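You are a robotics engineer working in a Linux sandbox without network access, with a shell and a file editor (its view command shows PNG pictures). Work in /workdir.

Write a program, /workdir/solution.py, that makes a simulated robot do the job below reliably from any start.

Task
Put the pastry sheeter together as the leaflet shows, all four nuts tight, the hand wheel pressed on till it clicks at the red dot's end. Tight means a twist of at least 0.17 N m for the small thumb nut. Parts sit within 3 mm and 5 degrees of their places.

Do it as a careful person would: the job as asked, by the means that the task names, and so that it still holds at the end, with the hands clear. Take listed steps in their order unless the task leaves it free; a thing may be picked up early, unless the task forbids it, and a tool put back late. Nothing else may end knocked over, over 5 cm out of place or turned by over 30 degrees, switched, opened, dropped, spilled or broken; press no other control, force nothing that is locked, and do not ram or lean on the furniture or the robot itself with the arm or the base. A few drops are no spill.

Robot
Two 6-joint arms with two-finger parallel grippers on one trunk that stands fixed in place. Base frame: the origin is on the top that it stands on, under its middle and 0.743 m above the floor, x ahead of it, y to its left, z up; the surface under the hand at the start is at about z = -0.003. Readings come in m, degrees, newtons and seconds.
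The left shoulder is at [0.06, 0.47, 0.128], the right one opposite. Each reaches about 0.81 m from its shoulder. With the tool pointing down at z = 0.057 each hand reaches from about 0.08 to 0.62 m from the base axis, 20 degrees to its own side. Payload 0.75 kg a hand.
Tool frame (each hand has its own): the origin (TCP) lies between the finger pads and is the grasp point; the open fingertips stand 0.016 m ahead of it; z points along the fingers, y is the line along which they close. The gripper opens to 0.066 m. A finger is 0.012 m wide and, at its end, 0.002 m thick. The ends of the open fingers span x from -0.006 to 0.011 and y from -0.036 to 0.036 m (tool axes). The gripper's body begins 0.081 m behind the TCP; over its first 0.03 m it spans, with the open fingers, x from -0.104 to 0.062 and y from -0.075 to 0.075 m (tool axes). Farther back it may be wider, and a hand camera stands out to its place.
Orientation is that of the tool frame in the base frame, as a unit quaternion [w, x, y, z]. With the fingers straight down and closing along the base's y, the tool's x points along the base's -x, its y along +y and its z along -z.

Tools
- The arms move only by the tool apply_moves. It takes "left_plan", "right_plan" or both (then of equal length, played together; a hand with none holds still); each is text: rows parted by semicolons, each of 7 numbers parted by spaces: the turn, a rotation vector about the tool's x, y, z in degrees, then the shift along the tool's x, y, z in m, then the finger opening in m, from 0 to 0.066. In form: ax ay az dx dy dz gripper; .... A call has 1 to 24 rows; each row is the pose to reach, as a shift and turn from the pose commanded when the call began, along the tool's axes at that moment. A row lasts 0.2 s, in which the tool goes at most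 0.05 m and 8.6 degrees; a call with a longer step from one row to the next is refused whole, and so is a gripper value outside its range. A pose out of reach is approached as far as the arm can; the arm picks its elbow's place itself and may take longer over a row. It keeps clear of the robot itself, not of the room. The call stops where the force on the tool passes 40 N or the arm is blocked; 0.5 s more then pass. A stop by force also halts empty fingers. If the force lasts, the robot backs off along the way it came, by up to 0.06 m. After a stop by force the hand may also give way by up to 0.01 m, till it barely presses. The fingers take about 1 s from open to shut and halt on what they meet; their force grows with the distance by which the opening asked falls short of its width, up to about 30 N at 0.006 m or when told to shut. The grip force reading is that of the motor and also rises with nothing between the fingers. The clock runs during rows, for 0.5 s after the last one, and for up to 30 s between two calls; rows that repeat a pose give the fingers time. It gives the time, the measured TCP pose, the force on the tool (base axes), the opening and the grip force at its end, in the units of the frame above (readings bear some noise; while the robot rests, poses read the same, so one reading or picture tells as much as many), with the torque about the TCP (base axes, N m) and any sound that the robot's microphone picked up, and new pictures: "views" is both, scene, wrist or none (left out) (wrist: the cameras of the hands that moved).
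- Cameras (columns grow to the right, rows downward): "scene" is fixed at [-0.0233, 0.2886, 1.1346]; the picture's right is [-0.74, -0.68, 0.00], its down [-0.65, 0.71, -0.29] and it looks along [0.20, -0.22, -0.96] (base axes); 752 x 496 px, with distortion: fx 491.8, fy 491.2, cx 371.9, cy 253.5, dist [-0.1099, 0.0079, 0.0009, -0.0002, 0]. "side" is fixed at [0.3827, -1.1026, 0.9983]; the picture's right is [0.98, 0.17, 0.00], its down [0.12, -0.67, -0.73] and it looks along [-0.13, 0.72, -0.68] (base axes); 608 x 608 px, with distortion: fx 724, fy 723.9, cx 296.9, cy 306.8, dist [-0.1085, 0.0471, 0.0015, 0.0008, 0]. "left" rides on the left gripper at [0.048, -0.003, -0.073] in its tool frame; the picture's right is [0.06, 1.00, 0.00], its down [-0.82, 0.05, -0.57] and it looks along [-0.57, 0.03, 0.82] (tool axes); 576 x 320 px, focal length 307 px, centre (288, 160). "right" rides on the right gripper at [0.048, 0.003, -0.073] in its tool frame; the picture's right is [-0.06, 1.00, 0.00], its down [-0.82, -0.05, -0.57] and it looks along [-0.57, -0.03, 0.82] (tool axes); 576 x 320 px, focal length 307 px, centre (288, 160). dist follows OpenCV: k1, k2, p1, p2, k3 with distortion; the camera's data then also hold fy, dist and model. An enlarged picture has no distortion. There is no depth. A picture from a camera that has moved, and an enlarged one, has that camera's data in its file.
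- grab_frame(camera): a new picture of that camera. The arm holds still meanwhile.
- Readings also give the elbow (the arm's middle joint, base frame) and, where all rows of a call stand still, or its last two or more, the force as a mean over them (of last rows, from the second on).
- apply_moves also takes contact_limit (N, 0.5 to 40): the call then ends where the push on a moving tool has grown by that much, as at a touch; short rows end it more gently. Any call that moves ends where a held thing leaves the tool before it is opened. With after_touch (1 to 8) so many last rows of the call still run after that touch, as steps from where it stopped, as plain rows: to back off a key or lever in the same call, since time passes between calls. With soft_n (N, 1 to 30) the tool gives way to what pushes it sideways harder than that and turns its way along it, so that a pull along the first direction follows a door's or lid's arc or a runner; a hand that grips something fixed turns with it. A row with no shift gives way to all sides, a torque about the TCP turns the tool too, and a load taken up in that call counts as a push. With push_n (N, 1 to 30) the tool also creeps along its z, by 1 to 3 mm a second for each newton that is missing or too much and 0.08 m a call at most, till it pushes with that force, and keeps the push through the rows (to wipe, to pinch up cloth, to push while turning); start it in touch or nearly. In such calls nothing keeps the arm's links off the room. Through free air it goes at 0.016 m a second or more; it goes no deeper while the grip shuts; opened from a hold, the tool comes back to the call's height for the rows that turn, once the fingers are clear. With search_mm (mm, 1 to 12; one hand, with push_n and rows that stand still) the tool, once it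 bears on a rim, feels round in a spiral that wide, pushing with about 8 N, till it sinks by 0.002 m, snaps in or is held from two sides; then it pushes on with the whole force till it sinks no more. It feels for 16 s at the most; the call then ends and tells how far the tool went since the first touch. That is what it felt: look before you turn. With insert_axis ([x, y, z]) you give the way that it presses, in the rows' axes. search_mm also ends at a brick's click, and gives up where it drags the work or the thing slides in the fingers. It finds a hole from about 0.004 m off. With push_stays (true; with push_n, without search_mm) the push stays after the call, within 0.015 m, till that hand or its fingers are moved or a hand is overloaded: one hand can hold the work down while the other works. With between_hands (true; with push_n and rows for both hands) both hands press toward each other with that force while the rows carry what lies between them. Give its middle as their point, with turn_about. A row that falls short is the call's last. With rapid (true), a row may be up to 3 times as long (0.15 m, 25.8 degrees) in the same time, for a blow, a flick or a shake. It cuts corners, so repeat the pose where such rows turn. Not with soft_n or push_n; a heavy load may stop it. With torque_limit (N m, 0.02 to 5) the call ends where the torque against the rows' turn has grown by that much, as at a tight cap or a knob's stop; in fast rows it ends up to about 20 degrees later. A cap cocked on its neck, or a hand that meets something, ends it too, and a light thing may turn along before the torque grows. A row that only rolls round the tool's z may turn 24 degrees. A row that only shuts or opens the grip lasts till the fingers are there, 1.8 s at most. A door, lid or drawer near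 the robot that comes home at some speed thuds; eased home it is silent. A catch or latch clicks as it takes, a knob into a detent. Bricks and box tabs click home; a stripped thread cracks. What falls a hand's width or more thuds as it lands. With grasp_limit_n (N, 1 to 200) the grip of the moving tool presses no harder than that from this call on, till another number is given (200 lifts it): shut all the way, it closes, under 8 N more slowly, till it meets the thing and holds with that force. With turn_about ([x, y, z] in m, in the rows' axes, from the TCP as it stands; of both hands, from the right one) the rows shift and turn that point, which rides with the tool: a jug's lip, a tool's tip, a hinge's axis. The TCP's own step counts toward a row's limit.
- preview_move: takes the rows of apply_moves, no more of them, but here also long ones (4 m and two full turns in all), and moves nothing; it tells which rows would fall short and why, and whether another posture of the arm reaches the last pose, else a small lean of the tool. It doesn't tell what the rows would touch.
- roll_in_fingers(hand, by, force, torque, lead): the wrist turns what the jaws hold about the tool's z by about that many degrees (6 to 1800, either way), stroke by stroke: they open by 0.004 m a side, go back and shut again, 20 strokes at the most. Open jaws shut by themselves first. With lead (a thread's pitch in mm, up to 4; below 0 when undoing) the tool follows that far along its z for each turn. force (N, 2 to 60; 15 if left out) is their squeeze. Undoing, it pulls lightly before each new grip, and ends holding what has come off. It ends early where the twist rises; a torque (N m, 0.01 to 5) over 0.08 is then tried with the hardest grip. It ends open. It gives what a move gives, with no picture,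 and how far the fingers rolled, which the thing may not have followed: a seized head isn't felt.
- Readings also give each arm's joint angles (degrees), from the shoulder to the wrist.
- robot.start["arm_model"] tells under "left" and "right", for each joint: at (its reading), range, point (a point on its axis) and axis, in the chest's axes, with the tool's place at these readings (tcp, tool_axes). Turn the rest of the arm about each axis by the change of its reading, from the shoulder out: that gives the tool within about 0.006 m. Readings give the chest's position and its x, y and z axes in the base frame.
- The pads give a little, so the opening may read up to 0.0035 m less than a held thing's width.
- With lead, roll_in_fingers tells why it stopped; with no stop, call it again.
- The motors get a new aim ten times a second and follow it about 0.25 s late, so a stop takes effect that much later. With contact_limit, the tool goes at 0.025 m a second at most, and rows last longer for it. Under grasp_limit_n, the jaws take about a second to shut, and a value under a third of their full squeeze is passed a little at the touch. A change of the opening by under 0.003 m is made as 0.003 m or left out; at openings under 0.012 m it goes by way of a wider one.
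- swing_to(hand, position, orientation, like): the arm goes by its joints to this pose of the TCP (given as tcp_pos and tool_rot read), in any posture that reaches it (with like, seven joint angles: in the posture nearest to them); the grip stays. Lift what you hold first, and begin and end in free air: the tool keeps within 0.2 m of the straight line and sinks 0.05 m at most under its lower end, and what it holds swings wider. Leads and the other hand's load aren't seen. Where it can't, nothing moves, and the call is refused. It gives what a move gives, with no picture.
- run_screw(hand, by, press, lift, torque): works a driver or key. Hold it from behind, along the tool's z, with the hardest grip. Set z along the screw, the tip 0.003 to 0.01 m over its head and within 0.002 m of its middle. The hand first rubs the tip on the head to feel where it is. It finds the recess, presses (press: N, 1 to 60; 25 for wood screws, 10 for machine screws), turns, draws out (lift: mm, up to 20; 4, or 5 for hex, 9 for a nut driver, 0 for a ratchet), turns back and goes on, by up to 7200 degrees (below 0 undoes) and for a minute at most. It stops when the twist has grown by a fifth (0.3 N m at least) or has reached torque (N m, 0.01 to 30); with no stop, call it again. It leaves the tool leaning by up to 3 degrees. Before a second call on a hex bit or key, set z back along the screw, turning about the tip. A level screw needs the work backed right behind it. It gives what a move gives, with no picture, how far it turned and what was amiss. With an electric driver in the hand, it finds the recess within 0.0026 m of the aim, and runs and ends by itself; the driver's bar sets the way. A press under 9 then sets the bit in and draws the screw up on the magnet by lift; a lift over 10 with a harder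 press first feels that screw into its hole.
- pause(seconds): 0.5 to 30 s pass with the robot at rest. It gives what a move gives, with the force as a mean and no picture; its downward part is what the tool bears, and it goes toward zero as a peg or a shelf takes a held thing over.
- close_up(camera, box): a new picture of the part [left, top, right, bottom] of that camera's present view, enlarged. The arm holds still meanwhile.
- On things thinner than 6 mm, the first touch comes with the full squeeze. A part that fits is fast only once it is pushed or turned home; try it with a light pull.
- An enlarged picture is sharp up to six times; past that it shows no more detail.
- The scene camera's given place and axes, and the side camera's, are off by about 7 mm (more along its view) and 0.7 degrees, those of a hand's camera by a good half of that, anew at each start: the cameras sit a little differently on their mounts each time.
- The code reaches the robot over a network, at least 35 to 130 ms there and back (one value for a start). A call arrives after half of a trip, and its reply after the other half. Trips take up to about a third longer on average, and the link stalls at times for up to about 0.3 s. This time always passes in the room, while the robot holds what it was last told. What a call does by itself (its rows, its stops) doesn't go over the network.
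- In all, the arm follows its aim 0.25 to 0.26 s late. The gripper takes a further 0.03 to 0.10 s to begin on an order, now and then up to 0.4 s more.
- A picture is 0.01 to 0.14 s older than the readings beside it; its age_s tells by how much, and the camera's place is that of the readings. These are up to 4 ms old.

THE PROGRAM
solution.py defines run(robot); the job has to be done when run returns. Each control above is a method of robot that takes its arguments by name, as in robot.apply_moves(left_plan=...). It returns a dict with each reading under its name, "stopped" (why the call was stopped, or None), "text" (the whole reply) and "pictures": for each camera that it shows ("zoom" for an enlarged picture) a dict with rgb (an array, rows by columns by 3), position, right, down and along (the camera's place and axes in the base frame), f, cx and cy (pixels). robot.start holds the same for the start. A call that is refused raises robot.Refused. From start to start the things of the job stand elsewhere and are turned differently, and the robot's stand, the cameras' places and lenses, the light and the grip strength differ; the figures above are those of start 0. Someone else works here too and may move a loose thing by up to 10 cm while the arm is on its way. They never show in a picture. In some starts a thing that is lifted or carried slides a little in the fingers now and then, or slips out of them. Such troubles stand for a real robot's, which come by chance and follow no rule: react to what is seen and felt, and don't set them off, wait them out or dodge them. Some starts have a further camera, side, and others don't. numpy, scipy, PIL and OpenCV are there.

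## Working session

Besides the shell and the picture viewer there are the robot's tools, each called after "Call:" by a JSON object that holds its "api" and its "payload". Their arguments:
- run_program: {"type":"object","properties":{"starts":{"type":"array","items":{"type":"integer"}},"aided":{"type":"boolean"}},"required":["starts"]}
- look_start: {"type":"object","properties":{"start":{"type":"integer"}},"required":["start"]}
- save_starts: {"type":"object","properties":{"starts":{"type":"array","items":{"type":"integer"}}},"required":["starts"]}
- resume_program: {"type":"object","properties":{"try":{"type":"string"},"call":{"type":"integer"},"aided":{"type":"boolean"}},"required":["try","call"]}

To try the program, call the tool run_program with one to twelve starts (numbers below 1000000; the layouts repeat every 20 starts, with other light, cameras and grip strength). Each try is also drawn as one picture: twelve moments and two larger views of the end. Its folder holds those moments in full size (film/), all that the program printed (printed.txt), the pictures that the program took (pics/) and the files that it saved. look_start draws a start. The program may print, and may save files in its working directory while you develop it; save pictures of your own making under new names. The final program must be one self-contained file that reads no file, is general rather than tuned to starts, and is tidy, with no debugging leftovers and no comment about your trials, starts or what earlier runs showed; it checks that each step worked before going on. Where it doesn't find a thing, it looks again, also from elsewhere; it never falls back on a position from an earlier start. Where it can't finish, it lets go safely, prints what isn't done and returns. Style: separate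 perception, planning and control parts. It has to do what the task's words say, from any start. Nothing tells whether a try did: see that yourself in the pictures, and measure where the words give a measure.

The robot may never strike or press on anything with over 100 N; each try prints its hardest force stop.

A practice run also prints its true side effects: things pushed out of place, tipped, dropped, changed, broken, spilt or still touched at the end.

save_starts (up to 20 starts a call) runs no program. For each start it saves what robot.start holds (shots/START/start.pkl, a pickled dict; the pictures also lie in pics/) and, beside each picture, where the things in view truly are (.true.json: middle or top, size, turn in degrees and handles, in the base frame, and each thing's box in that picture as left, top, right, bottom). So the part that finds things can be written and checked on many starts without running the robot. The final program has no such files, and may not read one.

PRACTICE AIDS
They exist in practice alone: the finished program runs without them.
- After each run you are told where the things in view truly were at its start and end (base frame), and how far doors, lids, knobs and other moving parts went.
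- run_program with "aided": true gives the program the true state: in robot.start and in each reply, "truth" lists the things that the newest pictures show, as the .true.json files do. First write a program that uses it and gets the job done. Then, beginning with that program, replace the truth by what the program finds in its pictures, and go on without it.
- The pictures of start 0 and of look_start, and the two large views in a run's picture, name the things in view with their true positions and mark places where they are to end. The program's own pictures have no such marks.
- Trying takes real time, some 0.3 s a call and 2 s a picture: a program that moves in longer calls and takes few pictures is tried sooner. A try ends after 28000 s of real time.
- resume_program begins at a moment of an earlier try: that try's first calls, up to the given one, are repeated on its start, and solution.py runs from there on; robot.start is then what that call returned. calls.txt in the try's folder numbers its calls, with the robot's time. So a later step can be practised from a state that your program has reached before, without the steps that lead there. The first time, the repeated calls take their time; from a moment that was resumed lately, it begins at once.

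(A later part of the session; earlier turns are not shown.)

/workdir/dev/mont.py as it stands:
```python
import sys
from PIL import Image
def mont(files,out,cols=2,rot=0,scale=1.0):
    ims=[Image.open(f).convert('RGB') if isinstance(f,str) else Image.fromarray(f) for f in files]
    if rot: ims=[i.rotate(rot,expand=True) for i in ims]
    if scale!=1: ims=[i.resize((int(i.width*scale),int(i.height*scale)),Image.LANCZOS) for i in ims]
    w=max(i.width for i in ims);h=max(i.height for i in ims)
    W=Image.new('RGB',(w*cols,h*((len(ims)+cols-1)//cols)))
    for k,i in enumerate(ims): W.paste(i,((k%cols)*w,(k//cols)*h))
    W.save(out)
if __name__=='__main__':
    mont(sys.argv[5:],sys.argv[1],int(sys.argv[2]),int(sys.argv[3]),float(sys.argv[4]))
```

```bash
cd /workdir && cat src/f_eyes.py dev/z_debug.py dev/x_go.py dev/x_nut.py dev/mk.sh dev/sm.py dev/lg.sh
```

```text
def turning_step(shape):
    return 360 / round(shape.radius / (0.65 * MM) + 2)


def lying_doubt(thing, millimetres):
    """The covariance of a thing on the table whose place is known this well."""
    degrees = min(7, 0.7 * millimetres * MM / thing.shape.radius / DEG)
    doubt = carried(pose(thing.where[:3, :3].T), spread((0.7, 0.7, degrees), (millimetres, millimetres, 1.5)))
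    return doubt + spread({"wheel": (8, 4, 0), "guard": (3, 0, 0)}.get(thing.kind, 0), 0)


class Eyes:
    """Keeps the world up to date from the fixed cameras and those of the hands."""
    TABLE = (-0.14, 0.9), (-0.62, 0.62)

    def __init__(self, robot, world, arms):
        self.robot, self.world, self.arms = robot, world, arms
        self.corrections = {name: SAME for name in ("scene", "side") if name in robot.start["pictures"]}

    def whole(self, name, camera=None):
        return Picture(self.robot.grab_frame(camera=name)["pictures"][name], camera)

    def enlarged(self, name, wide, low, high):
        size = wide.size * np.clip(((high - low) / wide.size).max(), 0.17, 0.999)
        low = np.clip((low + high - size) / 2, 0, wide.size - size - 0.01)
        reply = self.robot.close_up(camera=name, box=np.r_[low, low + size].tolist())
        return Picture(reply["pictures"]["zoom"], wide.camera)

    def hand_picture(self, arm):
        return self.whole(arm.hand, arm.tool @ arm.mount)

    def close_to(self, arm, wide, points, margin):
        pixels = wide.pixels(points)
        return self.enlarged(arm.hand, wide, pixels.min(0) - margin, pixels.max(0) + margin)

    def overview(self, name="scene"):
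        """A search of the table as a fixed camera sees it, the robot itself ruled out."""
        wide = self.whole(name)
        wide.camera = self.corrections[name] @ wide.told
        pictures = [wide]
        for corner in itertools.product((0, 0.32, 0.64), repeat=2):
            grid = wide.size * (corner + np.array(list(itertools.product(np.linspace(0, 0.36, 6), repeat=2))))
            if (np.abs(wide.on_level(grid, 0)[:, :2] - (0.31, 0)) < (0.41, 0.58)).all(1).any():
                pictures.append(self.enlarged(name, wide, grid[0], grid[-1]))
        search = Search(plan_view(pictures, *self.TABLE, self.world.level), self.world.level)
        search.rule_out(stand_shape(), SAME)
        for arm in self.arms.values():
            search.rule_out(arm_shape(arm.hand, arm.joints, 30), SAME)
            search.rule_out(hand_at(arm.width), arm.tool)
        return search

    def find_frame(self):
        """Finds the leaflet and the frame, and from that the kit's size, roughly."""
        world = self.world
        for name in 2 * list(self.corrections):
            search = self.overview(name)
            score, size, where = search.find_with_size("leaflet", spun([turn(EZ, -15)], 1.5, 30))
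            if score > 0.15:
                world.leaflet = Thing("leaflet", shape_of("leaflet", size), where, 10)
                search.rule_out(world.leaflet.shape, where)
            score, size, where = search.find_with_size("frame", spun([SAME], 5, 180))
            if score > 0.2:
                world.kit = Kit(size)
                world.frame = Thing("frame", world.kit.shape("frame"), where)
                return search.view
        raise Setback("the frame is nowhere to be seen")

    def true_up(self, name, search):
        """Corrects a fixed camera's pose by the frame, whose place the hands have measured."""
        where = self.world.frame.where
        doubt = carried(inverse(where) @ search.view.camera, spread(0.6, 6))
        fit = locate([search.view], self.world.assembly(), where, doubt)
        if fit.score > 0.2:
            correction = where @ inverse(fit.where)
            self.corrections[name] = correction @ self.corrections[name]
            search.view.camera = correction @ search.view.camera

    def on_stand(self, search, kind):
        """Finds a stand together with the parts that it bears; the stand comes last."""
        kit = self.world.kit
        places = {name: kit.sized(T) for name, T in {**STANDS[kind], kind: SAME}.items()}
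        first = next(iter(places.values()))
        members = [(kit.shape(name), inverse(first) @ T) for name, T in places.items()]
        for fit in search.find(members, spun([first], turning_step(members[0][0])))[:2]:
            if fit.score > 0.2:
                where = search.grounded(fit.where @ inverse(first), SAME)
                yield [Thing(name, kit.shape(name), where @ T) for name, T in places.items()]

    def on_table(self, search, kind, faces, count):
        """Things that may be of this kind and lie on one of these faces, the likeliest first."""
        kit, found = self.world.kit, []
        shape = kit.shape(kind)
        for face in faces:
            lie = kit.lie(kind, face)
            span = 360 / sum(angle_between((lie @ twin)[2, :3], lie[2, :3]) < 1 for twin in kit.twins(kind))
            found += [(fit.score, Thing(kind, shape, search.grounded(fit.where, lie)))
                      for fit in search.find([(shape, SAME)], spun([lie], turning_step(shape), span), count)]
        return [thing for score, thing in sorted(found, key=lambda entry: -entry[0]) if score > 0.2]

    def candidates(self, search, kind, count, any_face):
        """Groups of things that may hold a part of this kind, the likeliest first."""
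        stand = next((name for name, parts in STANDS.items() if kind in parts), None)
        if stand and not any(thing.kind == stand for thing in self.world.stands):
            yield from self.on_stand(search, stand)
        faces = PARTS[kind].faces if any_face else PARTS[kind].faces[:1]
        for thing in self.on_table(search, kind, faces, count):
            yield [thing]

    def screens(self, picture, arm, but):
        other = self.arms[OTHER[arm.hand]]
        screens = [(shape, other.tool @ T, 3 * MM) for shape, T in filter(None, [(hand_at(other.width), SAME), other.load])]
        return screens + fingers_in(picture, arm) + [(shape, where, 0.0) for shape, where, _ in self.world.bodies(but)]

    def identify(self, arm, things):
        """Checks from some way off that a group of things stands about where it is
        thought to, and corrects its pose; gives how well the picture agrees."""
        first, wide = things[0], self.hand_picture(arm)
        margin = 0.025 * wide.f / gap(wide.camera, first.where)[0]
        close = self.close_to(arm, wide, np.vstack([moved(t.where, t.shape.points) for t in things]), margin)
        screens = self.screens(wide, arm, first)
        members = [(thing.shape, inverse(first.where) @ thing.where) for thing in things]
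        fit = locate([close], members, first.where, lying_doubt(first, 9), screens, count=6)
        correction = levelled(fit.where, first.where) @ inverse(first.where)
        for thing in things:
            thing.where, thing.doubt = correction @ thing.where, 2.0
        for thing in things[:-1]:
            around = screens + [(other.shape, other.where, 0.0) for other in things if other is not thing]
            thing.where = locate([close], [(thing.shape, SAME)], thing.where, lying_doubt(thing, 2), around).where
            if thing.kind == "steel roller":
                self.is_turned_round(close, thing, thing.where, around)
        return fit.closure * colour_agreement(wide, hues(wide), first.shape, fit.where, screens)

    def is_turned_round(self, picture, roller, where, screens):
        """Weighs up which of the steel roller's ends is the long one, and corrects its pose."""
        kit = self.world.kit
        screens = screens + [(kit.shape("white roller"), where, -2 * MM)]
        for (side, T), (length, end) in itertools.product(zip((1, -1), HALF_TURN), ((1, "long end"), (-1, "short end"))):
            fit = fit_edges([picture], [(kit.shape(end), SAME)], where @ T, spread(0.2, 0.3), screens, reaches=(3, 2))
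            roller.proof += side * length * fit.score
        if roller.proof >= 0:
            return False
        roller.where, roller.proof = roller.where @ HALF_TURN[1], -roller.proof
        return True

    def sight(self, arm, thing, last=None):
        """Where a loose thing is by this arm's reckoning, from close by."""
        picture = self.hand_picture(arm)
        screens = self.screens(picture, arm, thing)
        fit = locate([picture], [(thing.shape, SAME)], thing.where, lying_doubt(thing, 3), screens, last=last)
        if fit.closure * colour_agreement(picture, hues(picture), thing.shape, fit.where, screens) < 0.2:
            self.world.loose.remove(thing)
            raise Setback(f"the {thing.kind} is not where it was")
        if thing.kind == "steel roller" and self.is_turned_round(picture, thing, fit.where, screens):
            raise Setback("the steel roller lies the other way round")
        return fit.where

    def sight_frame(self, arm, pictures, prior, millimetres):
        """Where the frame is by this arm's reckoning."""
        screens = self.screens(pictures[0], arm, self.world.frame)
        if arm.held:
            screens.append((arm.held.shape, arm.tool @ arm.hold, 0.5 * MM))
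        doubt = carried(inverse(prior) @ arm.tool, spread(0.22 * millimetres, millimetres))
        return locate(pictures, self.world.assembly(), prior, doubt, screens, count=2, most=40)


@dataclass(eq=False)
class Belief:
    where: np.ndarray
    doubt: np.ndarray
    score: float = 0.0
    rest: np.ndarray = None     # the step that the last view put down to the camera's place


@dataclass(eq=False)
class View:
    """A picture of a part, and what may hide it."""
    picture: Picture
    shape: Shape
    screens: list

    @staticmethod
    def bias(picture, where):
        return depth_doubt(picture, where, 0.01) + spread(0.4, 0.2)

    def refine(self, belief, slack=0, origin=SAME, unsure=0):
        """A belief in the light of this picture. The belief may count from an origin, whose
        error adds the covariance unsure to that of the part."""
        prior = origin @ belief.where
        doubt = belief.doubt + unsure + self.bias(self.picture, prior)
        fit = locate([self.picture], [(self.shape, SAME)], prior, doubt, self.screens, slack=slack)
        stiffness = np.linalg.inv(doubt)
        pull, gain = stiffness @ to_step(inverse(prior) @ fit.where), belief.doubt @ stiffness
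        return Belief(belief.where @ from_step(belief.doubt @ pull),
                      belief.doubt - gain @ (doubt - fit.covariance) @ gain.T,
                      belief.score + fit.score - 0.002 * fit.strain ** 2, np.dot(unsure, pull))


class Watch:
    """The camera of a hand at rest, trained on the frame. All poses here are in the frame."""

    def __init__(self, eyes, arm):
        self.eyes, self.arm, self.world = eyes, arm, eyes.world
        frame, wide = self.world.frame, eyes.hand_picture(arm)
        close = eyes.close_to(arm, wide, moved(frame.where, frame.shape.points), 5)
        fit = eyes.sight_frame(arm, [wide, close], frame.where, 2.5)
        self.wide = wide.taken_from(inverse(fit.where) @ wide.camera)

    def look(self, shape, where, screens):
        """A view of a part that is about here, trued up by the frame beside it."""
        picture = self.eyes.close_to(self.arm, self.wide, moved(where, shape.points), 25)
        screens = screens + fingers_in(picture, self.arm)
        nudge = fit_edges([picture], self.world.assembly(), SAME, spread((0.03, 0.03, 0.3), (0.5, 0.5, 0.2)),
                          screens + [(shape, where, 2 * MM)])
        if nudge.strain > 1.5:
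            self.wide = self.wide.taken_from(inverse(nudge.where) @ self.wide.camera)
        return View(picture.taken_from(inverse(nudge.where) @ picture.camera), shape,
                    screens + [(other, T, 0.0) for other, T in self.world.assembly()])


# ---------------------------------------------------------------- debug harness
import pickle, time, os, traceback, base64, zlib
np.set_printoptions(precision=2, suppress=True, linewidth=200)
class D: keys=set(); f=None; calls=0; n=0; t=0; truth=None; pics=True; depth=0; raw=True
def show(T):
    s=to_step(T); return np.r_[s[:3]/DEG, s[3:]/MM]
def log(*a):
    if D.f is None: D.f=open('log.txt','w')
    print(f'[{D.calls} {D.t:.0f}s]',*a,file=D.f,flush=True)
class Spy:
    def __init__(s,robot): s.r=robot; s.start=robot.start; s.Refused=robot.Refused; D.truth=robot.start.get('truth')
    def __getattr__(s,n):
        def call(**k):
            try: r=getattr(s.r,n)(**k)
            except s.r.Refused as e: log('REFUSED',n,e); raise
            D.calls+=1; D.t=r.get('time_s',D.t)
            if r.get('truth'): D.truth=r['truth']
            extra=[l for l in r['text'].split('\n') if l.strip() and not l.startswith(('time_s','left_','right_','chest','truth')) and 'joints allow' not in l]
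            if n not in ('grab_frame','close_up') and (extra or r['stopped']): log('   >',n,' | '.join(extra)[:400])
            return r
        return call
def overlay(pic, groups, screens=(), up=2):
    im = cv2.resize(pic.rgb, None, fx=up, fy=up, interpolation=cv2.INTER_CUBIC)
    for members, where in groups:
        p,t,rim = visible_edges(pic, members, where, screens)
        px,n = drawn(pic, where, p, t)
        for a,b,r in zip(px,n,rim):
            d=b[::-1]*(1,-1)*0.8
            cv2.line(im, tuple(((a*up-0.5-d)*16).astype(int)), tuple(((a*up-0.5+d)*16).astype(int)), (255,0,255) if r else (0,255,255), 1, cv2.LINE_AA, 4)
    return im
def save(name,im): cv2.imwrite(name+'.jpg',im[...,::-1],[cv2.IMWRITE_JPEG_QUALITY,85])
_shape_of,_hand_shape,_fingertips=shape_of,hand_shape,fingertips
def _tag(fn,name):
    def g(*a):
        s=fn(*a); s.tag=(name,tuple(x if isinstance(x,(str,int)) else float(x) for x in a)); return s
    return g
shape_of,hand_shape,fingertips=_tag(_shape_of,'shape_of'),_tag(_hand_shape,'hand_shape'),_tag(_fingertips,'fingertips')
def pic_data(p):
    key=zlib.crc32(p.rgb); new=key not in D.keys; D.keys.add(key)
    c=p.camera; return dict(key=key,png=new and cv2.imencode('.jpg',p.rgb,[cv2.IMWRITE_JPEG_QUALITY,96,cv2.IMWRITE_JPEG_SAMPLING_FACTOR,cv2.IMWRITE_JPEG_SAMPLING_FACTOR_444])[1].tobytes(),f=p.f,cx=p.centre[0],cy=p.centre[1],right=c[:3,0],down=c[:3,1],along=c[:3,2],position=c[:3,3])
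finger_shape=_tag(finger_shape,'finger_shape')
_locate=locate
def locate(pictures,members,prior,covariance,screens=(),*a,**k):
    fit=_locate(pictures,members,prior,covariance,screens,*a,**k); D.n+=1
    tag=lambda s:getattr(s,'tag',None)
    log(f'   fit#{D.n} {tag(members[0][0])[1][0]} s={fit.score:.2f}/{fit.closure:.2f} n={fit.count} st={fit.strain:.1f}',show(inverse(prior)@fit.where))
    with open('fits.pkl','ab') as f:
        pickle.dump(dict(n=D.n,pics=[pic_data(p) for p in pictures],members=[(tag(s),T) for s,T in members],prior=prior,cov=covariance,screens=[(tag(s),T,g) for s,T,g in screens if tag(s)],where=fit.where,score=fit.score,truth=D.truth),f)
    return fit
def trace(cls,name,fmt):
    fn=getattr(cls,name)
    def g(*a,**k):
        r=fn(*a,**k); log(fmt(r,*a,**k)); return r
    setattr(cls,name,g)
trace(Eyes,'identify',lambda r,s,arm,things,*a:f' IDENT {things[0].kind} {r:.2f} {things[0].where[:2,3]*1000}')
def _setback(s,m): Exception.__init__(s,m); log('SETBACK',m)
Setback.__init__=_setback
def lean(T): return angle_between(T[:3,2],-EZ)
TN={'pan':'flour pan','blue block':'blue gap block','steel roller':'steel drive roller','white roller':'white upper roller','bar':'clamp bar','board':'feed board','guard':'finger guard','nut':'small thumb nut','wheel':'hand wheel'}
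def vs_truth(world,thing,where):
    """truth minus belief: x y z (mm, frame axes) and yaw"""
    th=D.truth or []; f=[t for t in th if 'frame' in t['name']]; c=[t for t in th if t['name']==TN.get(thing.kind,thing.kind)]
    if not f or not c: return ''
    f=f[0]; W=shift([*f['centre'][:2],f['foot_top_z'][0]+FEET*world.kit.scale])@turn(EZ,f['yaw'])
    m=moved(W@where,thing.shape.middle); t=min(c,key=lambda t:np.linalg.norm(t['centre']-m))
    return 'T'+str(np.r_[W[:3,:3].T@(t['centre']-m)/MM,(t['yaw']-heading((W@where)[:3,0])+45)%90-45].round(1))
trace(Handler,'bring',lambda r,s,goal,*a,**k:f'  z={goal[2,3]/MM:.0f} err {r.round(1)} F {s.arm.force.round(0).astype(int)} slip {show(s.arm.hold@s.arm.grip.tool)[[1,3,5]].round(1)} {vs_truth(s.world,s.arm.held,goal@from_step(r*UNITS))}')
trace(Handler,'post_watch',lambda r,s,*a:f' WATCH from {(s.watch.wide.camera[:3,3]/MM).round(0)}')
trace(Handler,'pick',lambda r,s,t,g:f' PICKED {t.kind} w={s.arm.width/MM:.1f}/{g.width/MM:.1f} off {show(s.arm.hold@g.tool).round(1)}')
trace(Handler,'seat',lambda r,s,c:f' SEATED {c.thing.kind} {show(inverse(c.seat)@c.thing.where).round(1)} {vs_truth(s.world,c.thing,c.seat)}')
_next_carry=next_carry
def next_carry(world,*a,**k):
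    t=time.process_time(); c=_next_carry(world,*a,**k)
    log('PLAN',c and f'{c.thing.kind} {c.hand} cost {c.cost:.1f} lean {lean(c.start@c.grip.tool):.0f} drop {c.drop/MM:.0f} '+('' if c.spot is None else f'spot {c.spot[:2,3]}'),'%.1fs'%(time.process_time()-t)); return c
def world_state(w):
    th=lambda t:t and (t.kind,t.shape.tag,t.where,t.doubt)
    return dict(level=w.level,scale=w.kit.scale,frame=th(w.frame),leaflet=th(w.leaflet),**{n:[th(t) for t in getattr(w,n)] for n in ('loose','stands','seated')})
def world_from(s,w):
    th=lambda t:t and Thing(t[0],shape_of(*t[1][1]),t[2],t[3])
    w.level=s['level']; w.kit=Kit(s['scale']); w.frame=th(s['frame']); w.leaflet=th(s['leaflet'])
    for n in ('loose','stands','seated'): setattr(w,n,[th(t) for t in s[n]])
    return w
ARM_KEYS='offsets flex mount aim aim_known opening'.split()
def checkpoint(job,label):
    st=dict(world=world_state(job.world),corr=job.eyes.corrections,arms={h:({k:getattr(a,k) for k in ARM_KEYS},a.lag.__dict__) for h,a in job.arms.items()})
    job.robot.apply_moves(left_plan=f'0 0 0 0 0 0 {job.arms["left"].opening}',views='both') if False else job.robot.pause(seconds=0.5)
    with open('states.pkl','ab') as f: pickle.dump((D.calls,label,st),f)
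    log('CHECKPOINT',D.calls,label)
def restore(robot,blob):
    calls,label,st=pickle.loads(zlib.decompress(base64.b64decode(blob)))
    fake=dict(rgb=np.zeros((8,8,3)),f=1,cx=0,cy=0,right=EX,down=EY,along=EZ,position=EX)
    robot.start=dict(robot.start,pictures={k:fake for k in ('left','right',*st['corr'])})
    job=Job(robot); world_from(st['world'],job.world); job.eyes.corrections=st['corr']; D.calls=calls
    for h,(a,l) in st['arms'].items(): job.arms[h].__dict__.update(a); job.arms[h].lag.__dict__.update(l)
    return job
def true_frame(th):
    f=[t for t in th if 'frame' in t['name']][0]
    nom={'sheeter frame':499,'flour pan':207,'steel drive roller':288.3,'white upper roller':268.3,'feed board':226.1,'finger guard':195.2}
    k=sum(sum(t['size']) for t in th if t['name'] in nom)/sum(nom[t['name']] for t in th if t['name'] in nom)*1000
    return shift([*f['centre'][:2],f['foot_top_z'][0]])@turn(EZ,f['yaw']),k
def run(robot):
    robot=Spy(robot)
    try:
        if BLOB: job=restore(robot,BLOB)
        else:
            job=Job(robot); job.calibrate(); S=job.take_stock(); save('plan',overlay(S.view,[([(s,SAME)],T) for s,T,_ in job.world.bodies()],up=1)); checkpoint(job,'survey')
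        w=job.world
        steps=[(kind,w.kit.sized(seat)) for kind,part in PARTS.items() for seat in part.seats]
        for kind,seat in steps[len(w.seated):14]:
            job.fit(kind,seat); checkpoint(job,f'{len(w.seated)} {kind}')
    except Exception: log(traceback.format_exc())
def run(robot):
    robot=Spy(robot)
    try:
        job=restore(robot,BLOB); w=job.world
        steps=[(kind,w.kit.sized(seat)) for kind,part in PARTS.items() for seat in part.seats]
        for kind,seat in steps[len(w.seated):14]:
            job.fit(kind,seat); checkpoint(job,f'{len(w.seated)} {kind}')
        for mode,(kind,seat) in zip(('own','api'),steps[14:16]):
            c=next_carry(w,[t for t in w.loose if t.kind==kind],seat); arm=job.use(c.hand); h=Handler(arm,job.arms[OTHER[c.hand]],job.eyes)
            c.thing.where=c.start; h.pick(c.thing,c.grip); part=PARTS[kind]; way=[seat@w.kit.sized(T) for T in part.way]
            arm.travel(Room(w),h.frame@way[0]@inverse(arm.hold)); h.post_watch(way+[seat],part.play); h.measure(2.5)
            for g in way: h.steer(g,part.play)
            for z in (8,6,4,2,0): e=h.bring(seat@at(0,0,z),0.002,touching=True); hz=z+e[5]
            def height():
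                b=h.watch.look(c.thing.shape,seat@at(0,0,hz),h.in_the_way()).refine(Belief(seat@at(0,0,hz),spread(2,(.7,.7,2))),spread(1,2)); return show(inverse(seat)@b.where)
            h.bring(seat@at(0,0,hz-1),0.002,touching=True)
            hold=arm.hold; arm.held=None; W=arm.width
            tool=lambda a,z:h.frame@seat@at(0,0,z,a)@inverse(hold)
            if mode=='own':
                a=0
                for i in range(30):
                    st=arm.move(*[tool(x,hz-1) for x in np.linspace(a,-55,int((a+55)/6.5)+2)[1:]],touching=True,torque_limit=0.25)
                    M=arm.moment; got=heading((inverse(h.frame)@arm.tool@hold)[:3,0]); F=arm.force
                    arm.set_fingers(W+8*MM); e=height(); hz=e[5]; log(f' stroke {i} to {got:.0f} M {M} F {F.round(0)} nut {e.round(1)}')
                    if st: break
                    a=55; arm.move(*[tool(x,hz) for x in np.linspace(got,a,18)[1:]]); arm.set_fingers(0)
            else:
                for i in range(5):
                    r=arm.read(robot.roll_in_fingers(hand=c.hand,by=720,torque=0.3,lead=1.0)); e=height(); hz=e[5]; log(f' roll {i} M {arm.moment} nut {e.round(1)}',[k for k in r if not k.startswith(('left','right'))])
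                    if hz<0.3 and i: break
                arm.lose_aim()
            arm.move(raised(c.hand,arm.tool,0.04))
    except Exception: log(traceback.format_exc())
#!/bin/bash
# usage: mk.sh [tail [run.start checkpoint-prefix]]   builds solution.py
cd /workdir; if [ -z "$1" ]; then cat src/[a-y]_*.py > solution.py; else cat src/[a-y]_*.py dev/z_debug.py dev/x_$1.py > solution.py
python3 - "$2" "$3" <<'P' >> solution.py
import sys,pickle,glob,base64,zlib
if not sys.argv[1]: print('BLOB=None'); sys.exit()
a,_,b=sys.argv[1].partition('.'); d=sorted(glob.glob(f'runs/{int(a):03d}_start{b or "*"}'))[0]; f=open(d+'/states.pkl','rb')
while True:
    s=pickle.load(f)
    if s[1].split()[0]==sys.argv[2]: break
print('BLOB=',base64.b64encode(zlib.compress(pickle.dumps(s)))); print('resume',d,s[0],file=sys.stderr)
P
fi; python3 -m py_compile solution.py && wc -l solution.py
"""sm.py run : one-paragraph summary for each start of a run"""
import sys,glob,re
for d in sorted(glob.glob(f'/workdir/runs/{int(sys.argv[1]):03d}_start{sys.argv[2] if len(sys.argv)>2 else "*"}')):
    out=[]; n=0; L=open(d+'/log.txt').read().split('\n')
    for l in L:
        c=re.match(r'\[(\d+) ',l); c=c and c[1]
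        if ' z=' in l: n+=1
        elif 'PLAN' in l:
            m=re.search(r'PLAN (.+) (left|right) cost (\S+) lean (\d+) drop (\d+) (spot)?',l); last=m and f'{m[1][:3]}{m[2][0].upper()}{m[4] if int(m[4])>20 else ""}'; n=0
            if m and m[6]: out.append('T')
        elif 'SEATED' in l:
            v=[[float(x) for x in g.split()] for g in re.findall(r'\[([^\]s]+)\]',l)]; e=max(map(abs,v[0][3:])); t=max(map(abs,v[1][:3])) if len(v)>1 and 'nut' not in l else 0
            out.append(f'{last}:{n}'+(f'!e{e:.0f}t{t:.0f}@{c}' if max(e,t)>1.9 else ''))
        elif 'SETBACK' in l: out.append(f'<{c}{l.split("SETBACK")[1].replace(" the "," ")}>')
        elif 'REFUSED' in l or 'out of reach' in l: out.append(f'<{c} {"REFUSED" if "REF" in l else "OOR"}>')
        elif re.match(r'\w+Error',l): out.append(l[:100])
    print(d.split('_')[1],' '.join(out))
#!/bin/bash
# lg.sh [run] : compact log
d=$(ls -d /workdir/runs/${1:-*}* | tail -1); echo $d; grep -v "fit#\|^    [ ~^a-z]\|^$\|CHECKPOINT\|IDENT" $d/log.txt | tr -s ' ' | sed 's/\[ /[/g; s/ \]/]/g' | cut -c1-190
```

```bash
cd /workdir && cat src/a_geom.py src/c_parts.py; grep -n "^def \|^class \|    def " src/b_solids.py src/c_qarm.py src/d_track.py src/e_find.py src/f_calib.py
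```

```text
"""Assembles the pastry sheeter with two arms.

The joints are too soft and their readings too far off for blind moves, so every
pick and every fit is steered by the hand cameras: a wire model of each thing is
laid over the picture, and the arm moves till the model stands where it should.

Parts of this file: geometry, shapes, perception, planning, control, the job.
"""
import copy
import functools
import itertools
import math
from dataclasses import dataclass, field, replace

import cv2
import numpy as np
from scipy.optimize import least_squares
from scipy.spatial import ConvexHull
from scipy.spatial.transform import Rotation

# =============================================================================
# Geometry
# =============================================================================

MM = 0.001
DEG = np.pi / 180
EX, EY, EZ = np.eye(3)
SAME = np.eye(4)
HANDS = ("left", "right")
OTHER = {"left": "right", "right": "left"}


def unit(v):
    v = np.asarray(v, float)
    return v / np.maximum(np.linalg.norm(v, axis=-1, keepdims=True), 1e-12)


def rotation(vector):
    return cv2.Rodrigues(np.asarray(vector, float))[0]


def rotation_vector(matrix):
    return Rotation.from_matrix(matrix[:3, :3]).as_rotvec()


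def pose(matrix=None, place=(0, 0, 0)):
    result = SAME.copy()
    result[:3, 3] = place
    if matrix is not None:
        result[:3, :3] = matrix
    return result


def shift(vector):
    return pose(place=vector)


def turn(axis, degrees, about=(0, 0, 0)):
    matrix = rotation(np.multiply(axis, degrees * DEG))
    return pose(matrix, about - matrix @ about)


def inverse(T):
    return pose(T[:3, :3].T, -T[:3, :3].T @ T[:3, 3])


def moved(T, points):
    return np.asarray(points) @ T[:3, :3].T + T[:3, 3]


def from_step(step):
    """The pose of six numbers: a rotation vector, then a shift."""
    return pose(rotation(step[:3]), step[3:])


def to_step(T):
    return np.r_[rotation_vector(T), T[:3, 3]]


def gap(A, B):
    """How far two poses lie apart, in m and in degrees."""
    step = to_step(inverse(A) @ B)
    return np.linalg.norm(step[3:]), np.linalg.norm(step[:3]) / DEG


def between(A, B, share):
    return A @ from_step(share * to_step(inverse(A) @ B))


def cross_matrix(v):
    return np.array([[0, -v[2], v[1]], [v[2], 0, -v[0]], [-v[1], v[0], 0]])


def adjoint(T):
    """Carries a small step from the axes of T into the axes that T is given in."""
    R = T[:3, :3]
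    return np.block([[R, np.zeros((3, 3))], [cross_matrix(T[:3, 3]) @ R, R]])


def spread(degrees, millimetres):
    """The covariance of a step with these standard deviations."""
    return np.diag(np.r_[np.ones(3) * degrees * DEG, np.ones(3) * millimetres * MM] ** 2)


def carried(T, covariance):
    return adjoint(T) @ covariance @ adjoint(T).T


def heading(vector):
    return np.arctan2(vector[1], vector[0]) / DEG


def angle_between(a, b):
    return math.acos(max(-1, min(1, a @ b / math.sqrt((a @ a) * (b @ b))))) / DEG


def aligning(a, b, about=(0, 0, 0)):
    """The least turn that brings direction a onto direction b."""
    return turn(unit(np.cross(a, b)), angle_between(a, b), about)


def levelled(seen, like):
    """A pose as seen from above, with the height and the tilt of another."""
    matrix = seen[:3, :3] @ like[:3, :3].T
    yaw = heading((matrix[0, 0] + matrix[1, 1], matrix[1, 0] - matrix[0, 1]))
    return pose(turn(EZ, yaw)[:3, :3] @ like[:3, :3], (*seen[:2, 3], like[2, 3]))


def spun(poses, step, span=360, axis=EZ):
    return [turn(axis, angle) @ T for T in poses for angle in np.arange(0, span, step)]


def wrapped(degrees):
    return (degrees + 180) % 360 - 180


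# The kit in mm. The frame's x runs to the red dot's end and its z up; every part
# is drawn the way round that it sits in the frame.

SIDES = (-1, 1)
FEET = 2 * MM


def frame_solids():
    solids = [box((-105, 105), (-80, 80), (0, 12), "green", 3, 4)]
    for end in SIDES:
        post, pocket = (end * 79, end * 91), (end * 72.1, end * 79)
        solids += [box(post, (-12.5, 12.5), (12, 28), "green"),
                   box(pocket, (-35.7, -24.5), (70, 74), "green")]
        for s in SIDES:
            flank = [(12.5, 12), (39, 12), (39, 110.2), (14.5, 110.2), (12.5, 107.2)]
            lip = [(3.3, 74), (5.6, 74), (5.6, 109.4), (4.6, 109.4), (3.3, 105.4)]
            solids += [prism(post, [(s * y, z) for y, z in flank], "green"),
                       prism(pocket, [(s * y - 30.1, z) for y, z in lip], "green", 0.1),
                       cylinder((end * 85, s * 26, 110.2), (end * 85, s * 26, 127), 2.9, "steel", taper=1),
                       cylinder((end * 45, s * 49, 12), (end * 45, s * 49, 26.1), 3.95, "steel", taper=2)]
    return solids + [cylinder((88, -60, 11), (88, -60, 12.6), 7.1, "red", 0.05)], []


def block_solids(height, notch_above, notch_below, colour):
    xs, low, high = (-9.5, 9.5), 5.3 * notch_below, height - 5.3 * notch_above
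    slope = [(2.5, low), (7.05, 0), (7.05, height), (2.5, high)]
    flank = [(7.05, 0), (11.1, 0), (12.1, 1), (12.1, height - 1), (11.1, height), (7.05, height)]
    lip = [(9.5, 0), (7.8, 0), (6.5, 2.1), (6.5, height - 2.1), (7.8, height), (9.5, height)]
    solids = [box(xs, (-2.5, 2.5), (low, high), colour, 0.2, 1.3)]
    for s in SIDES:
        solids += [prism(xs, [(s * y, z) for y, z in outline], colour, 0.2, 1.3) for outline in (slope, flank)]
        solids += [polyhedron([(u * x, s * y, z) for x, z in lip for y in (12.1, 17.05)], colour, 0.2, 1.3)
                   for u in SIDES]
    return solids, []


def pan_solids():
    solids = [box((-74, 74), (-23, 23), (0, 2), "steel", 0.9, 3)]
    for s in SIDES:
        solids += [box((-74, 74), (s * 21, s * 23), (2, 13), "steel", 0.8, 3),
                   box((s * 72, s * 74), (-21, 21), (2, 13), "steel", 0.8, 3)]
    for solid in solids:
        in_round_corner = (np.abs(solid.edges[:, :2]) > (70, 19)).all(1)
        solid.edges = solid.edges[~in_round_corner]
    return solids, []


def roller_solids(drive_end, colour):
    solids = [cylinder((-60, 0, 0), (60, 0, 0), 18.1, colour, 0.8, 3)]
    for s, end in ((-1, 98), (1, drive_end)):
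        solids += [cylinder((s * 60, 0, 0), (s * 74.4, 0, 0), 8, "steel", taper=2.4),
                   cylinder((s * 74.4, 0, 0), (s * end, 0, 0), 5, "steel", taper=1.2)]
    return solids, []


def board_solids():
    legs = [box((s * 36, s * 54), (-21.2, 21.2), (0, 40.6), "wood", 0.5) for s in SIDES]
    return [box((-60, 60), (-28, 28), (40.6, 50.1), "wood", 1.5, 3)] + legs, []


def guard_solids():
    return [box((-78, 78), (-2, 2), (0, 35.2), "red", 0.4)], []


def bar_solids():
    holes = [circle((0, s * 26, 5 + 5 * face), face * EZ, 3.72) for s in SIDES for face in SIDES]
    return [box((-9, 9), (-39, 39), (0, 10), "steel", 0.6, 1.5)], holes


def nut_solids():
    return ([cylinder((0, 0, 4), (0, 0, 16), 11.3, "brass", 0.8, 1.5),
             cylinder((0, 0, 0), (0, 0, 4), 7, "brass")],
            [circle((0, 0, 16), EZ, 4.1), circle((0, 0, 0), -EZ, 4.1)])


def wheel_solids():
    return ([cylinder((-5.7, 0, 0), (5.7, 0, 0), 30, "red", 0.5),
             cylinder((-16.4, 0, 0), (-5.7, 0, 0), 11.5, "red"),
             cylinder((5.7, 0, 20.2), (31, 0, 20.2), 6.05, "black", taper=1.5)],
            [circle((-16.4, 0, 0), -EX, 6.9)])


def roller_rest_solids():
    chocks = [box((s * 33.6, s * 44.8), (y + u * 13.4, y + u * 19.6), (4.5, 11.5), "brown", 0.6)
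              for s in SIDES for u in SIDES for y in (-35, 35)]
    return [box((-45.2, 45.2), (-59.3, 59.3), (0, 4.5), "brown", 0.8)] + chocks, []


def guard_holder_solids():
    jaws = [box((s * 38, s * 50), (u * 2.4, u * 11.9), (6, 17.6), "brown", 0.6)
            for s in SIDES for u in SIDES]
    return [box((-50, 50), (-11.9, 11.9), (0, 6), "brown", 0.8)] + jaws, []


def wheel_stand_solids():
    jaws = [box((s * 6.6, s * 13.9), (-26, 26), (5.7, 18.8), "brown", 0.8) for s in SIDES]
    return [box((-20, 20), (-35, 35), (0, 5.7), "brown", 0.8)] + jaws, []


def leaflet_solids():
    """The leaflet leans back along x; the lower part of its printed grid serves as marks."""
    up, face = np.array([0.53, 0, 0.848]), np.array([-0.848, 0, 0.53])
    rules = [line(h * up - 209 * EY, h * up + 209 * EY, face) for h in (8, 90)]
    rules += [line(y * EY + 8 * up, y * EY + 90 * up, face) for y in (-209, -84, 42, 126, 209)]
    rules += [line(y * EY + 90 * up, y * EY + 178 * up, face) for y in (-209, -126, -42, 42, 126, 209)]
    corners = [y * EY + h * up + x * EX for y in (-218, 218) for h, x in ((0, 0), (298, 0), (0, 120))]
    return [polyhedron(corners, "white", 0.01, 8)], rules


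SOLIDS = {
    "frame": frame_solids,
    "pan": pan_solids,
    "brass bearing": lambda: block_solids(18, True, False, "brass"),
    "steel roller": lambda: roller_solids(118, "steel"),
    "long end": lambda: ([cylinder((101, 0, 0), (118, 0, 0), 5, "steel", taper=1.2)], []),
    "short end": lambda: ([cylinder((96.5, 0, 0), (98, 0, 0), 5, "steel", taper=1.2)], []),
    "blue block": lambda: block_solids(39, True, True, "blue"),
    "white roller": lambda: roller_solids(98, "white"),
    "black bearing": lambda: block_solids(24.4, False, True, "black"),
    "board": board_solids,
    "guard": guard_solids,
    "bar": bar_solids,
    "nut": nut_solids,
    "wheel": wheel_solids,
    "roller rest": roller_rest_solids,
    "guard holder": guard_holder_solids,
    "wheel stand": wheel_stand_solids,
    "leaflet": leaflet_solids,
}


@functools.lru_cache(maxsize=None)
def shape_of(kind, scale):
    return Shape(*SOLIDS[kind](), scale)


def finger_solids(opening):
    """The two fingers at an opening in mm, the pointed halves first."""
    sections = [((-2.7, 7.3), (0, 1.6), 16), ((-20.5, 17.2), (5, 24.4), -34),
                ((-28, 26), (7, 29), -55), ((-28, 33), (7, 30), -73)]
    return [polyhedron([(x, s * (y + opening / 2), z) for xs, ys, z in piece for x in xs for y in ys],
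                       "black", 0.01, pitch)
            for piece, pitch in ((sections[:2], 2), (sections[1:], 5)) for s in SIDES]


@functools.lru_cache(maxsize=None)
def hand_shape(opening):
    body = [((-22, 22), (-76, 76), (-92, -73)), ((22, 62), (-11, 11), (-110, -74)),
            ((-118, -40), (-22, 22), (-140, -92)), ((-40, 22), (-40, 40), (-110, -81)),
            ((-40, 36), (-42, 42), (-230, -110))]
    return Shape(finger_solids(opening) + [box(*spans, "black", 0.01, 8) for spans in body])


@functools.lru_cache(maxsize=None)
def finger_shape(opening):
    return Shape(finger_solids(opening))


def hand_at(opening):
    return hand_shape(round(opening / MM))


src/b_solids.py:8:class Solid:
src/b_solids.py:16:    def __init__(self, corners, edges, colour):
src/b_solids.py:24:def stations(length, pitch):
src/b_solids.py:29:def polyhedron(corners, colour, bevel=0.3, pitch=2.0):
src/b_solids.py:45:def box(xs, ys, zs, colour, bevel=0.3, pitch=2.0):
src/b_solids.py:49:def prism(xs, outline, colour, bevel=0.3, pitch=2.0):
src/b_solids.py:53:def cylinder(start, end, radius, colour, bevel=0.3, pitch=2.0, taper=0.0):
src/b_solids.py:60:    def ring(count):
src/b_solids.py:79:def circle(centre, normal, radius):
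src/b_solids.py:88:def line(start, end, normal):
src/b_solids.py:94:class Shape:
src/b_solids.py:97:    def __init__(self, solids, marks=(), scale=1.0):
src/b_solids.py:118:    def _seams(self):
src/b_solids.py:130:    def crossings(self, points, eye, grown=0.0):
src/b_solids.py:148:    def hides(self, points, eye, grown=0.0, owner=None):
src/b_solids.py:154:    def outline(self, eye):
src/b_solids.py:173:    def distance(self, points):
src/b_solids.py:179:    def nearest(self, points, most):
src/b_solids.py:183:    def gap_to(self, other, where, most):
src/c_qarm.py:17:def link_poses(hand, joints):
src/c_qarm.py:30:def forward(hand, joints):
src/c_qarm.py:34:def wrist_of(hand, tool):
src/c_qarm.py:39:def joints_for(hand, tool):
src/c_qarm.py:55:def joint_axes(hand, poses):
src/c_qarm.py:60:def gravity_torques(hand, joints):
src/c_qarm.py:69:def stand_shape():
src/c_qarm.py:82:def arm_shape(hand, joints, radius=48):
src/d_track.py:5:class Picture:
src/d_track.py:8:    def __init__(self, data, camera=None):
src/d_track.py:26:    def pixels(self, points):
src/d_track.py:30:    def taken_from(self, camera):
src/d_track.py:35:    def rays(self, pixels):
src/d_track.py:39:    def on_level(self, pixels, z):
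src/d_track.py:43:    def holds(self, pixels, margin=2):
src/d_track.py:46:    def sample(self, image, pixels):
src/d_track.py:51:    def edge_field(self, cell):
src/d_track.py:72:def depth_doubt(picture, where, share=0.015):
src/d_track.py:78:def visible_edges(picture, members, where, screens=()):
src/d_track.py:97:def drawn(picture, where, points, tangents):
src/d_track.py:104:def direction_bins(normals):
src/d_track.py:108:def thinned(pixels, normals, cell):
src/d_track.py:113:def worth_of(normals, rim):
src/d_track.py:120:class Drawing:
src/d_track.py:127:    def __init__(self, picture, members, where, screens):
src/d_track.py:138:    def shifts(self, where):
src/d_track.py:148:    def firmness(self, where):
src/d_track.py:153:class EdgeMatches(Drawing):
src/d_track.py:157:    def __init__(self, picture, members, where, screens, reach):
src/d_track.py:163:    def _search(self, reach):
src/d_track.py:183:    def residuals(self, where, tolerance):
src/d_track.py:192:    def closure(self, where):
src/d_track.py:205:class Fit:
src/d_track.py:214:def fit_edges(pictures, members, prior, covariance, screens=(), start=None, reaches=(8, 4, 2)):
src/d_track.py:234:def slide(field, cell, steps, pixels, normals, worth):
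src/d_track.py:241:def guesses(picture, members, prior, covariance, screens=(), count=3, most=150):
src/d_track.py:288:def locate(pictures, members, prior, covariance, screens=(), count=3, most=150, slack=0, last=None):
src/e_find.py:1:def plan_view(pictures, xs, ys, level, grain=0.8 * MM):
src/e_find.py:46:def hues(picture):
src/e_find.py:53:def likeness(values, colour):
src/e_find.py:58:def silhouette(picture, shape, where, colour=None):
src/e_find.py:67:def colour_agreement(picture, shades, shape, where, screens=()):
src/e_find.py:77:class Search:
src/e_find.py:80:    def __init__(self, view, level):
src/e_find.py:85:    def rule_out(self, shape, where):
src/e_find.py:88:    def share_in_view(self, shape, where):
src/e_find.py:91:    def presence(self, colour, cell):
src/e_find.py:98:    def laid_at(self, shape, lie, pixel):
src/e_find.py:102:    def grounded(self, where, lie):
src/e_find.py:107:    def rough_poses(self, members, lies, count):
src/e_find.py:140:    def find(self, members, lies, count=1):
src/e_find.py:159:    def find_with_size(self, kind, lies):
src/f_calib.py:2:def fingertips(opening):
src/f_calib.py:9:def fingers_in(picture, arm):
src/f_calib.py:13:def true_mount(pictures, mount, opening):
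src/f_calib.py:22:def redness(picture, point):
src/f_calib.py:28:class Calibration:
src/f_calib.py:36:    def __init__(self, kit, frame, overview):
src/f_calib.py:42:    def look_for_red_dot(self, picture, where):
src/f_calib.py:47:    def way_round(self):
src/f_calib.py:51:    def errors(values, hand):
src/f_calib.py:54:    def frame(self, values):
src/f_calib.py:57:    def seen(self, values, hand, readings, torques, mount):
src/f_calib.py:63:    def fit(self, posture, picture, screens):
src/f_calib.py:71:    def add(self, arm, picture):
src/f_calib.py:77:    def solve(self):
src/f_calib.py:83:        def misses(values):
src/f_calib.py:91:    def finish(self, world, arms):
```

```bash
cd /workdir && cat dev/t14.py dev/ed.py; sed -n 1,94p dev/lib.py | grep -n "^def "
```

```text
exec(open('/workdir/dev/lib.py').read())
def world_of(s):
    th=truth(s); tp,k=true_poses(th); w=World(); w.kit=Kit(k)
    for kind,T in tp:
        t=Thing(kind,w.kit.shape(kind),T,2.)
        if kind=='frame': w.frame=t; w.level=T[2,3]; t.where=shift(FEET*EZ)@T
        else: w.loose.append(t)
    return w
def chain(w,th,seat):
    starts=[(t,t.where) for t in th]; out=''; t0=time.time(); c=None
    for _ in range(9):
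        c=next_step(w,starts,seat)
        if c is None: out+='NONE'; break
        T=w.frame.where@seat@c.twin if c.action=='seat' else c.where
        out+={'pick up':c.hand[0].upper(),'set down':'_','take over':'H','seat':'>'}[c.action]+'%.0f'%slant_of((T@c.grip.tool)[:3,2])
        if c.action=='seat': break
        c.thing.where=c.where; starts=[(c.thing,c.where if c.action=='set down' else Hold(c.hand,c.grip))]
    return out+(f'({time.time()-t0:.0f}s)' if time.time()-t0>4 else ''),c.thing if c else th[0]
for a in sys.argv[1:]:
    s=int(a.rstrip('f')); w=world_of(s); out=[]
    w.loose.append(Thing('wheel',w.kit.shape('wheel'),shift((.2,-.33,w.level))@turn(EZ,47*s)@w.kit.sized(STANDS['wheel stand']['wheel'])))
    for kind,part in PARTS.items():
        for i,seat in enumerate(part.seats):
            seat=w.kit.sized(seat); th=[t for t in w.loose if t.kind==kind]
            if not th: continue
            x=th[0]; T0=x.where
            if 'f' in a:
                for j,f in enumerate(part.faces[:4] if i==0 else []):
                    if j or kind in ('guard','wheel'): x.where=shift((*T0[:2,3],w.level))@turn(EZ,heading(T0[:3,0]))@w.kit.lie(kind,f); out.append(f'{kind[:3]}{j}:'+chain(w,[x],seat)[0])
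            else:
                o,x=chain(w,th,seat); out.append(kind[:3]+':'+o)
            if kind=='nut' and i<3: w.loose.append(replace(x,where=T0))
            w.loose.remove(x); x.where=seat; w.seated.append(x)
    print(s,' '.join(out),flush=True)
"""usage: python3 dev/ed.py <<E ... blocks:  @@ file / old / == / new ;  or  @def file name / new text (replaces a def or class, name may be Class.method)"""
import sys,re,ast
text=sys.stdin.read()
for block in re.split(r'^(?=@@ |@def |@after )',text,flags=re.M):
    if not block.strip(): continue
    head,body=block.split('\n',1); w=head.split(); f=w[1] if '/' in w[1] else [x for x in __import__('glob').glob('/workdir/src/*.py') if x.split('/')[-1].startswith(w[1])][0]; s=open(f).read()
    if w[0]=='@@':
        old,new=re.split(r'^==\n',body,flags=re.M); old=old[:-1]; new=new[:-1]
        if s.count(old)!=1: print('FAIL',f,s.count(old),old[:80]); continue
        s=s.replace(old,new)
    else:
        node=ast.parse(s)
        for n in w[2].split('.'): node=[x for x in node.body if getattr(x,'name',None)==n][0]
        L=s.split('\n'); a=min([node.lineno]+[d.lineno for d in node.decorator_list])-1; b=node.end_lineno; gapl=['']*(1 if '.' in w[2] else 2)
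        new=body.rstrip('\n').split('\n') if body.strip() else []
        if w[0]=='@after': L[b:b]=gapl+new
        elif new: L[a:b]=new
        else: L[a-len(gapl):b]=[]
        s='\n'.join(L)
    open(f,'w').write(s)
8:def overlay(pic, groups, screens=(), up=2, img=None):
17:def show(T): 
19:def load(f): return Picture(pickle.load(open(f,'rb')))
20:def readlog(run):
27:def rtcp(r,h):
29:def truth(s): return json.load(open(f'/workdir/shots/{s%20}/pics/000_scene.true.json'))['things']
30:def true_frame(th):
36:def refine_shape(make,params,views,free=None,iters=4,reach=4,cov=None,verbose=True,damp=0.5):
59:def survey_of(run):
63:def true_poses(th):
72:def stream(path):
78:def rundir(r):
80:def thaw(r):
84:def fits_of(run):
90:def world_from(s,w):
```

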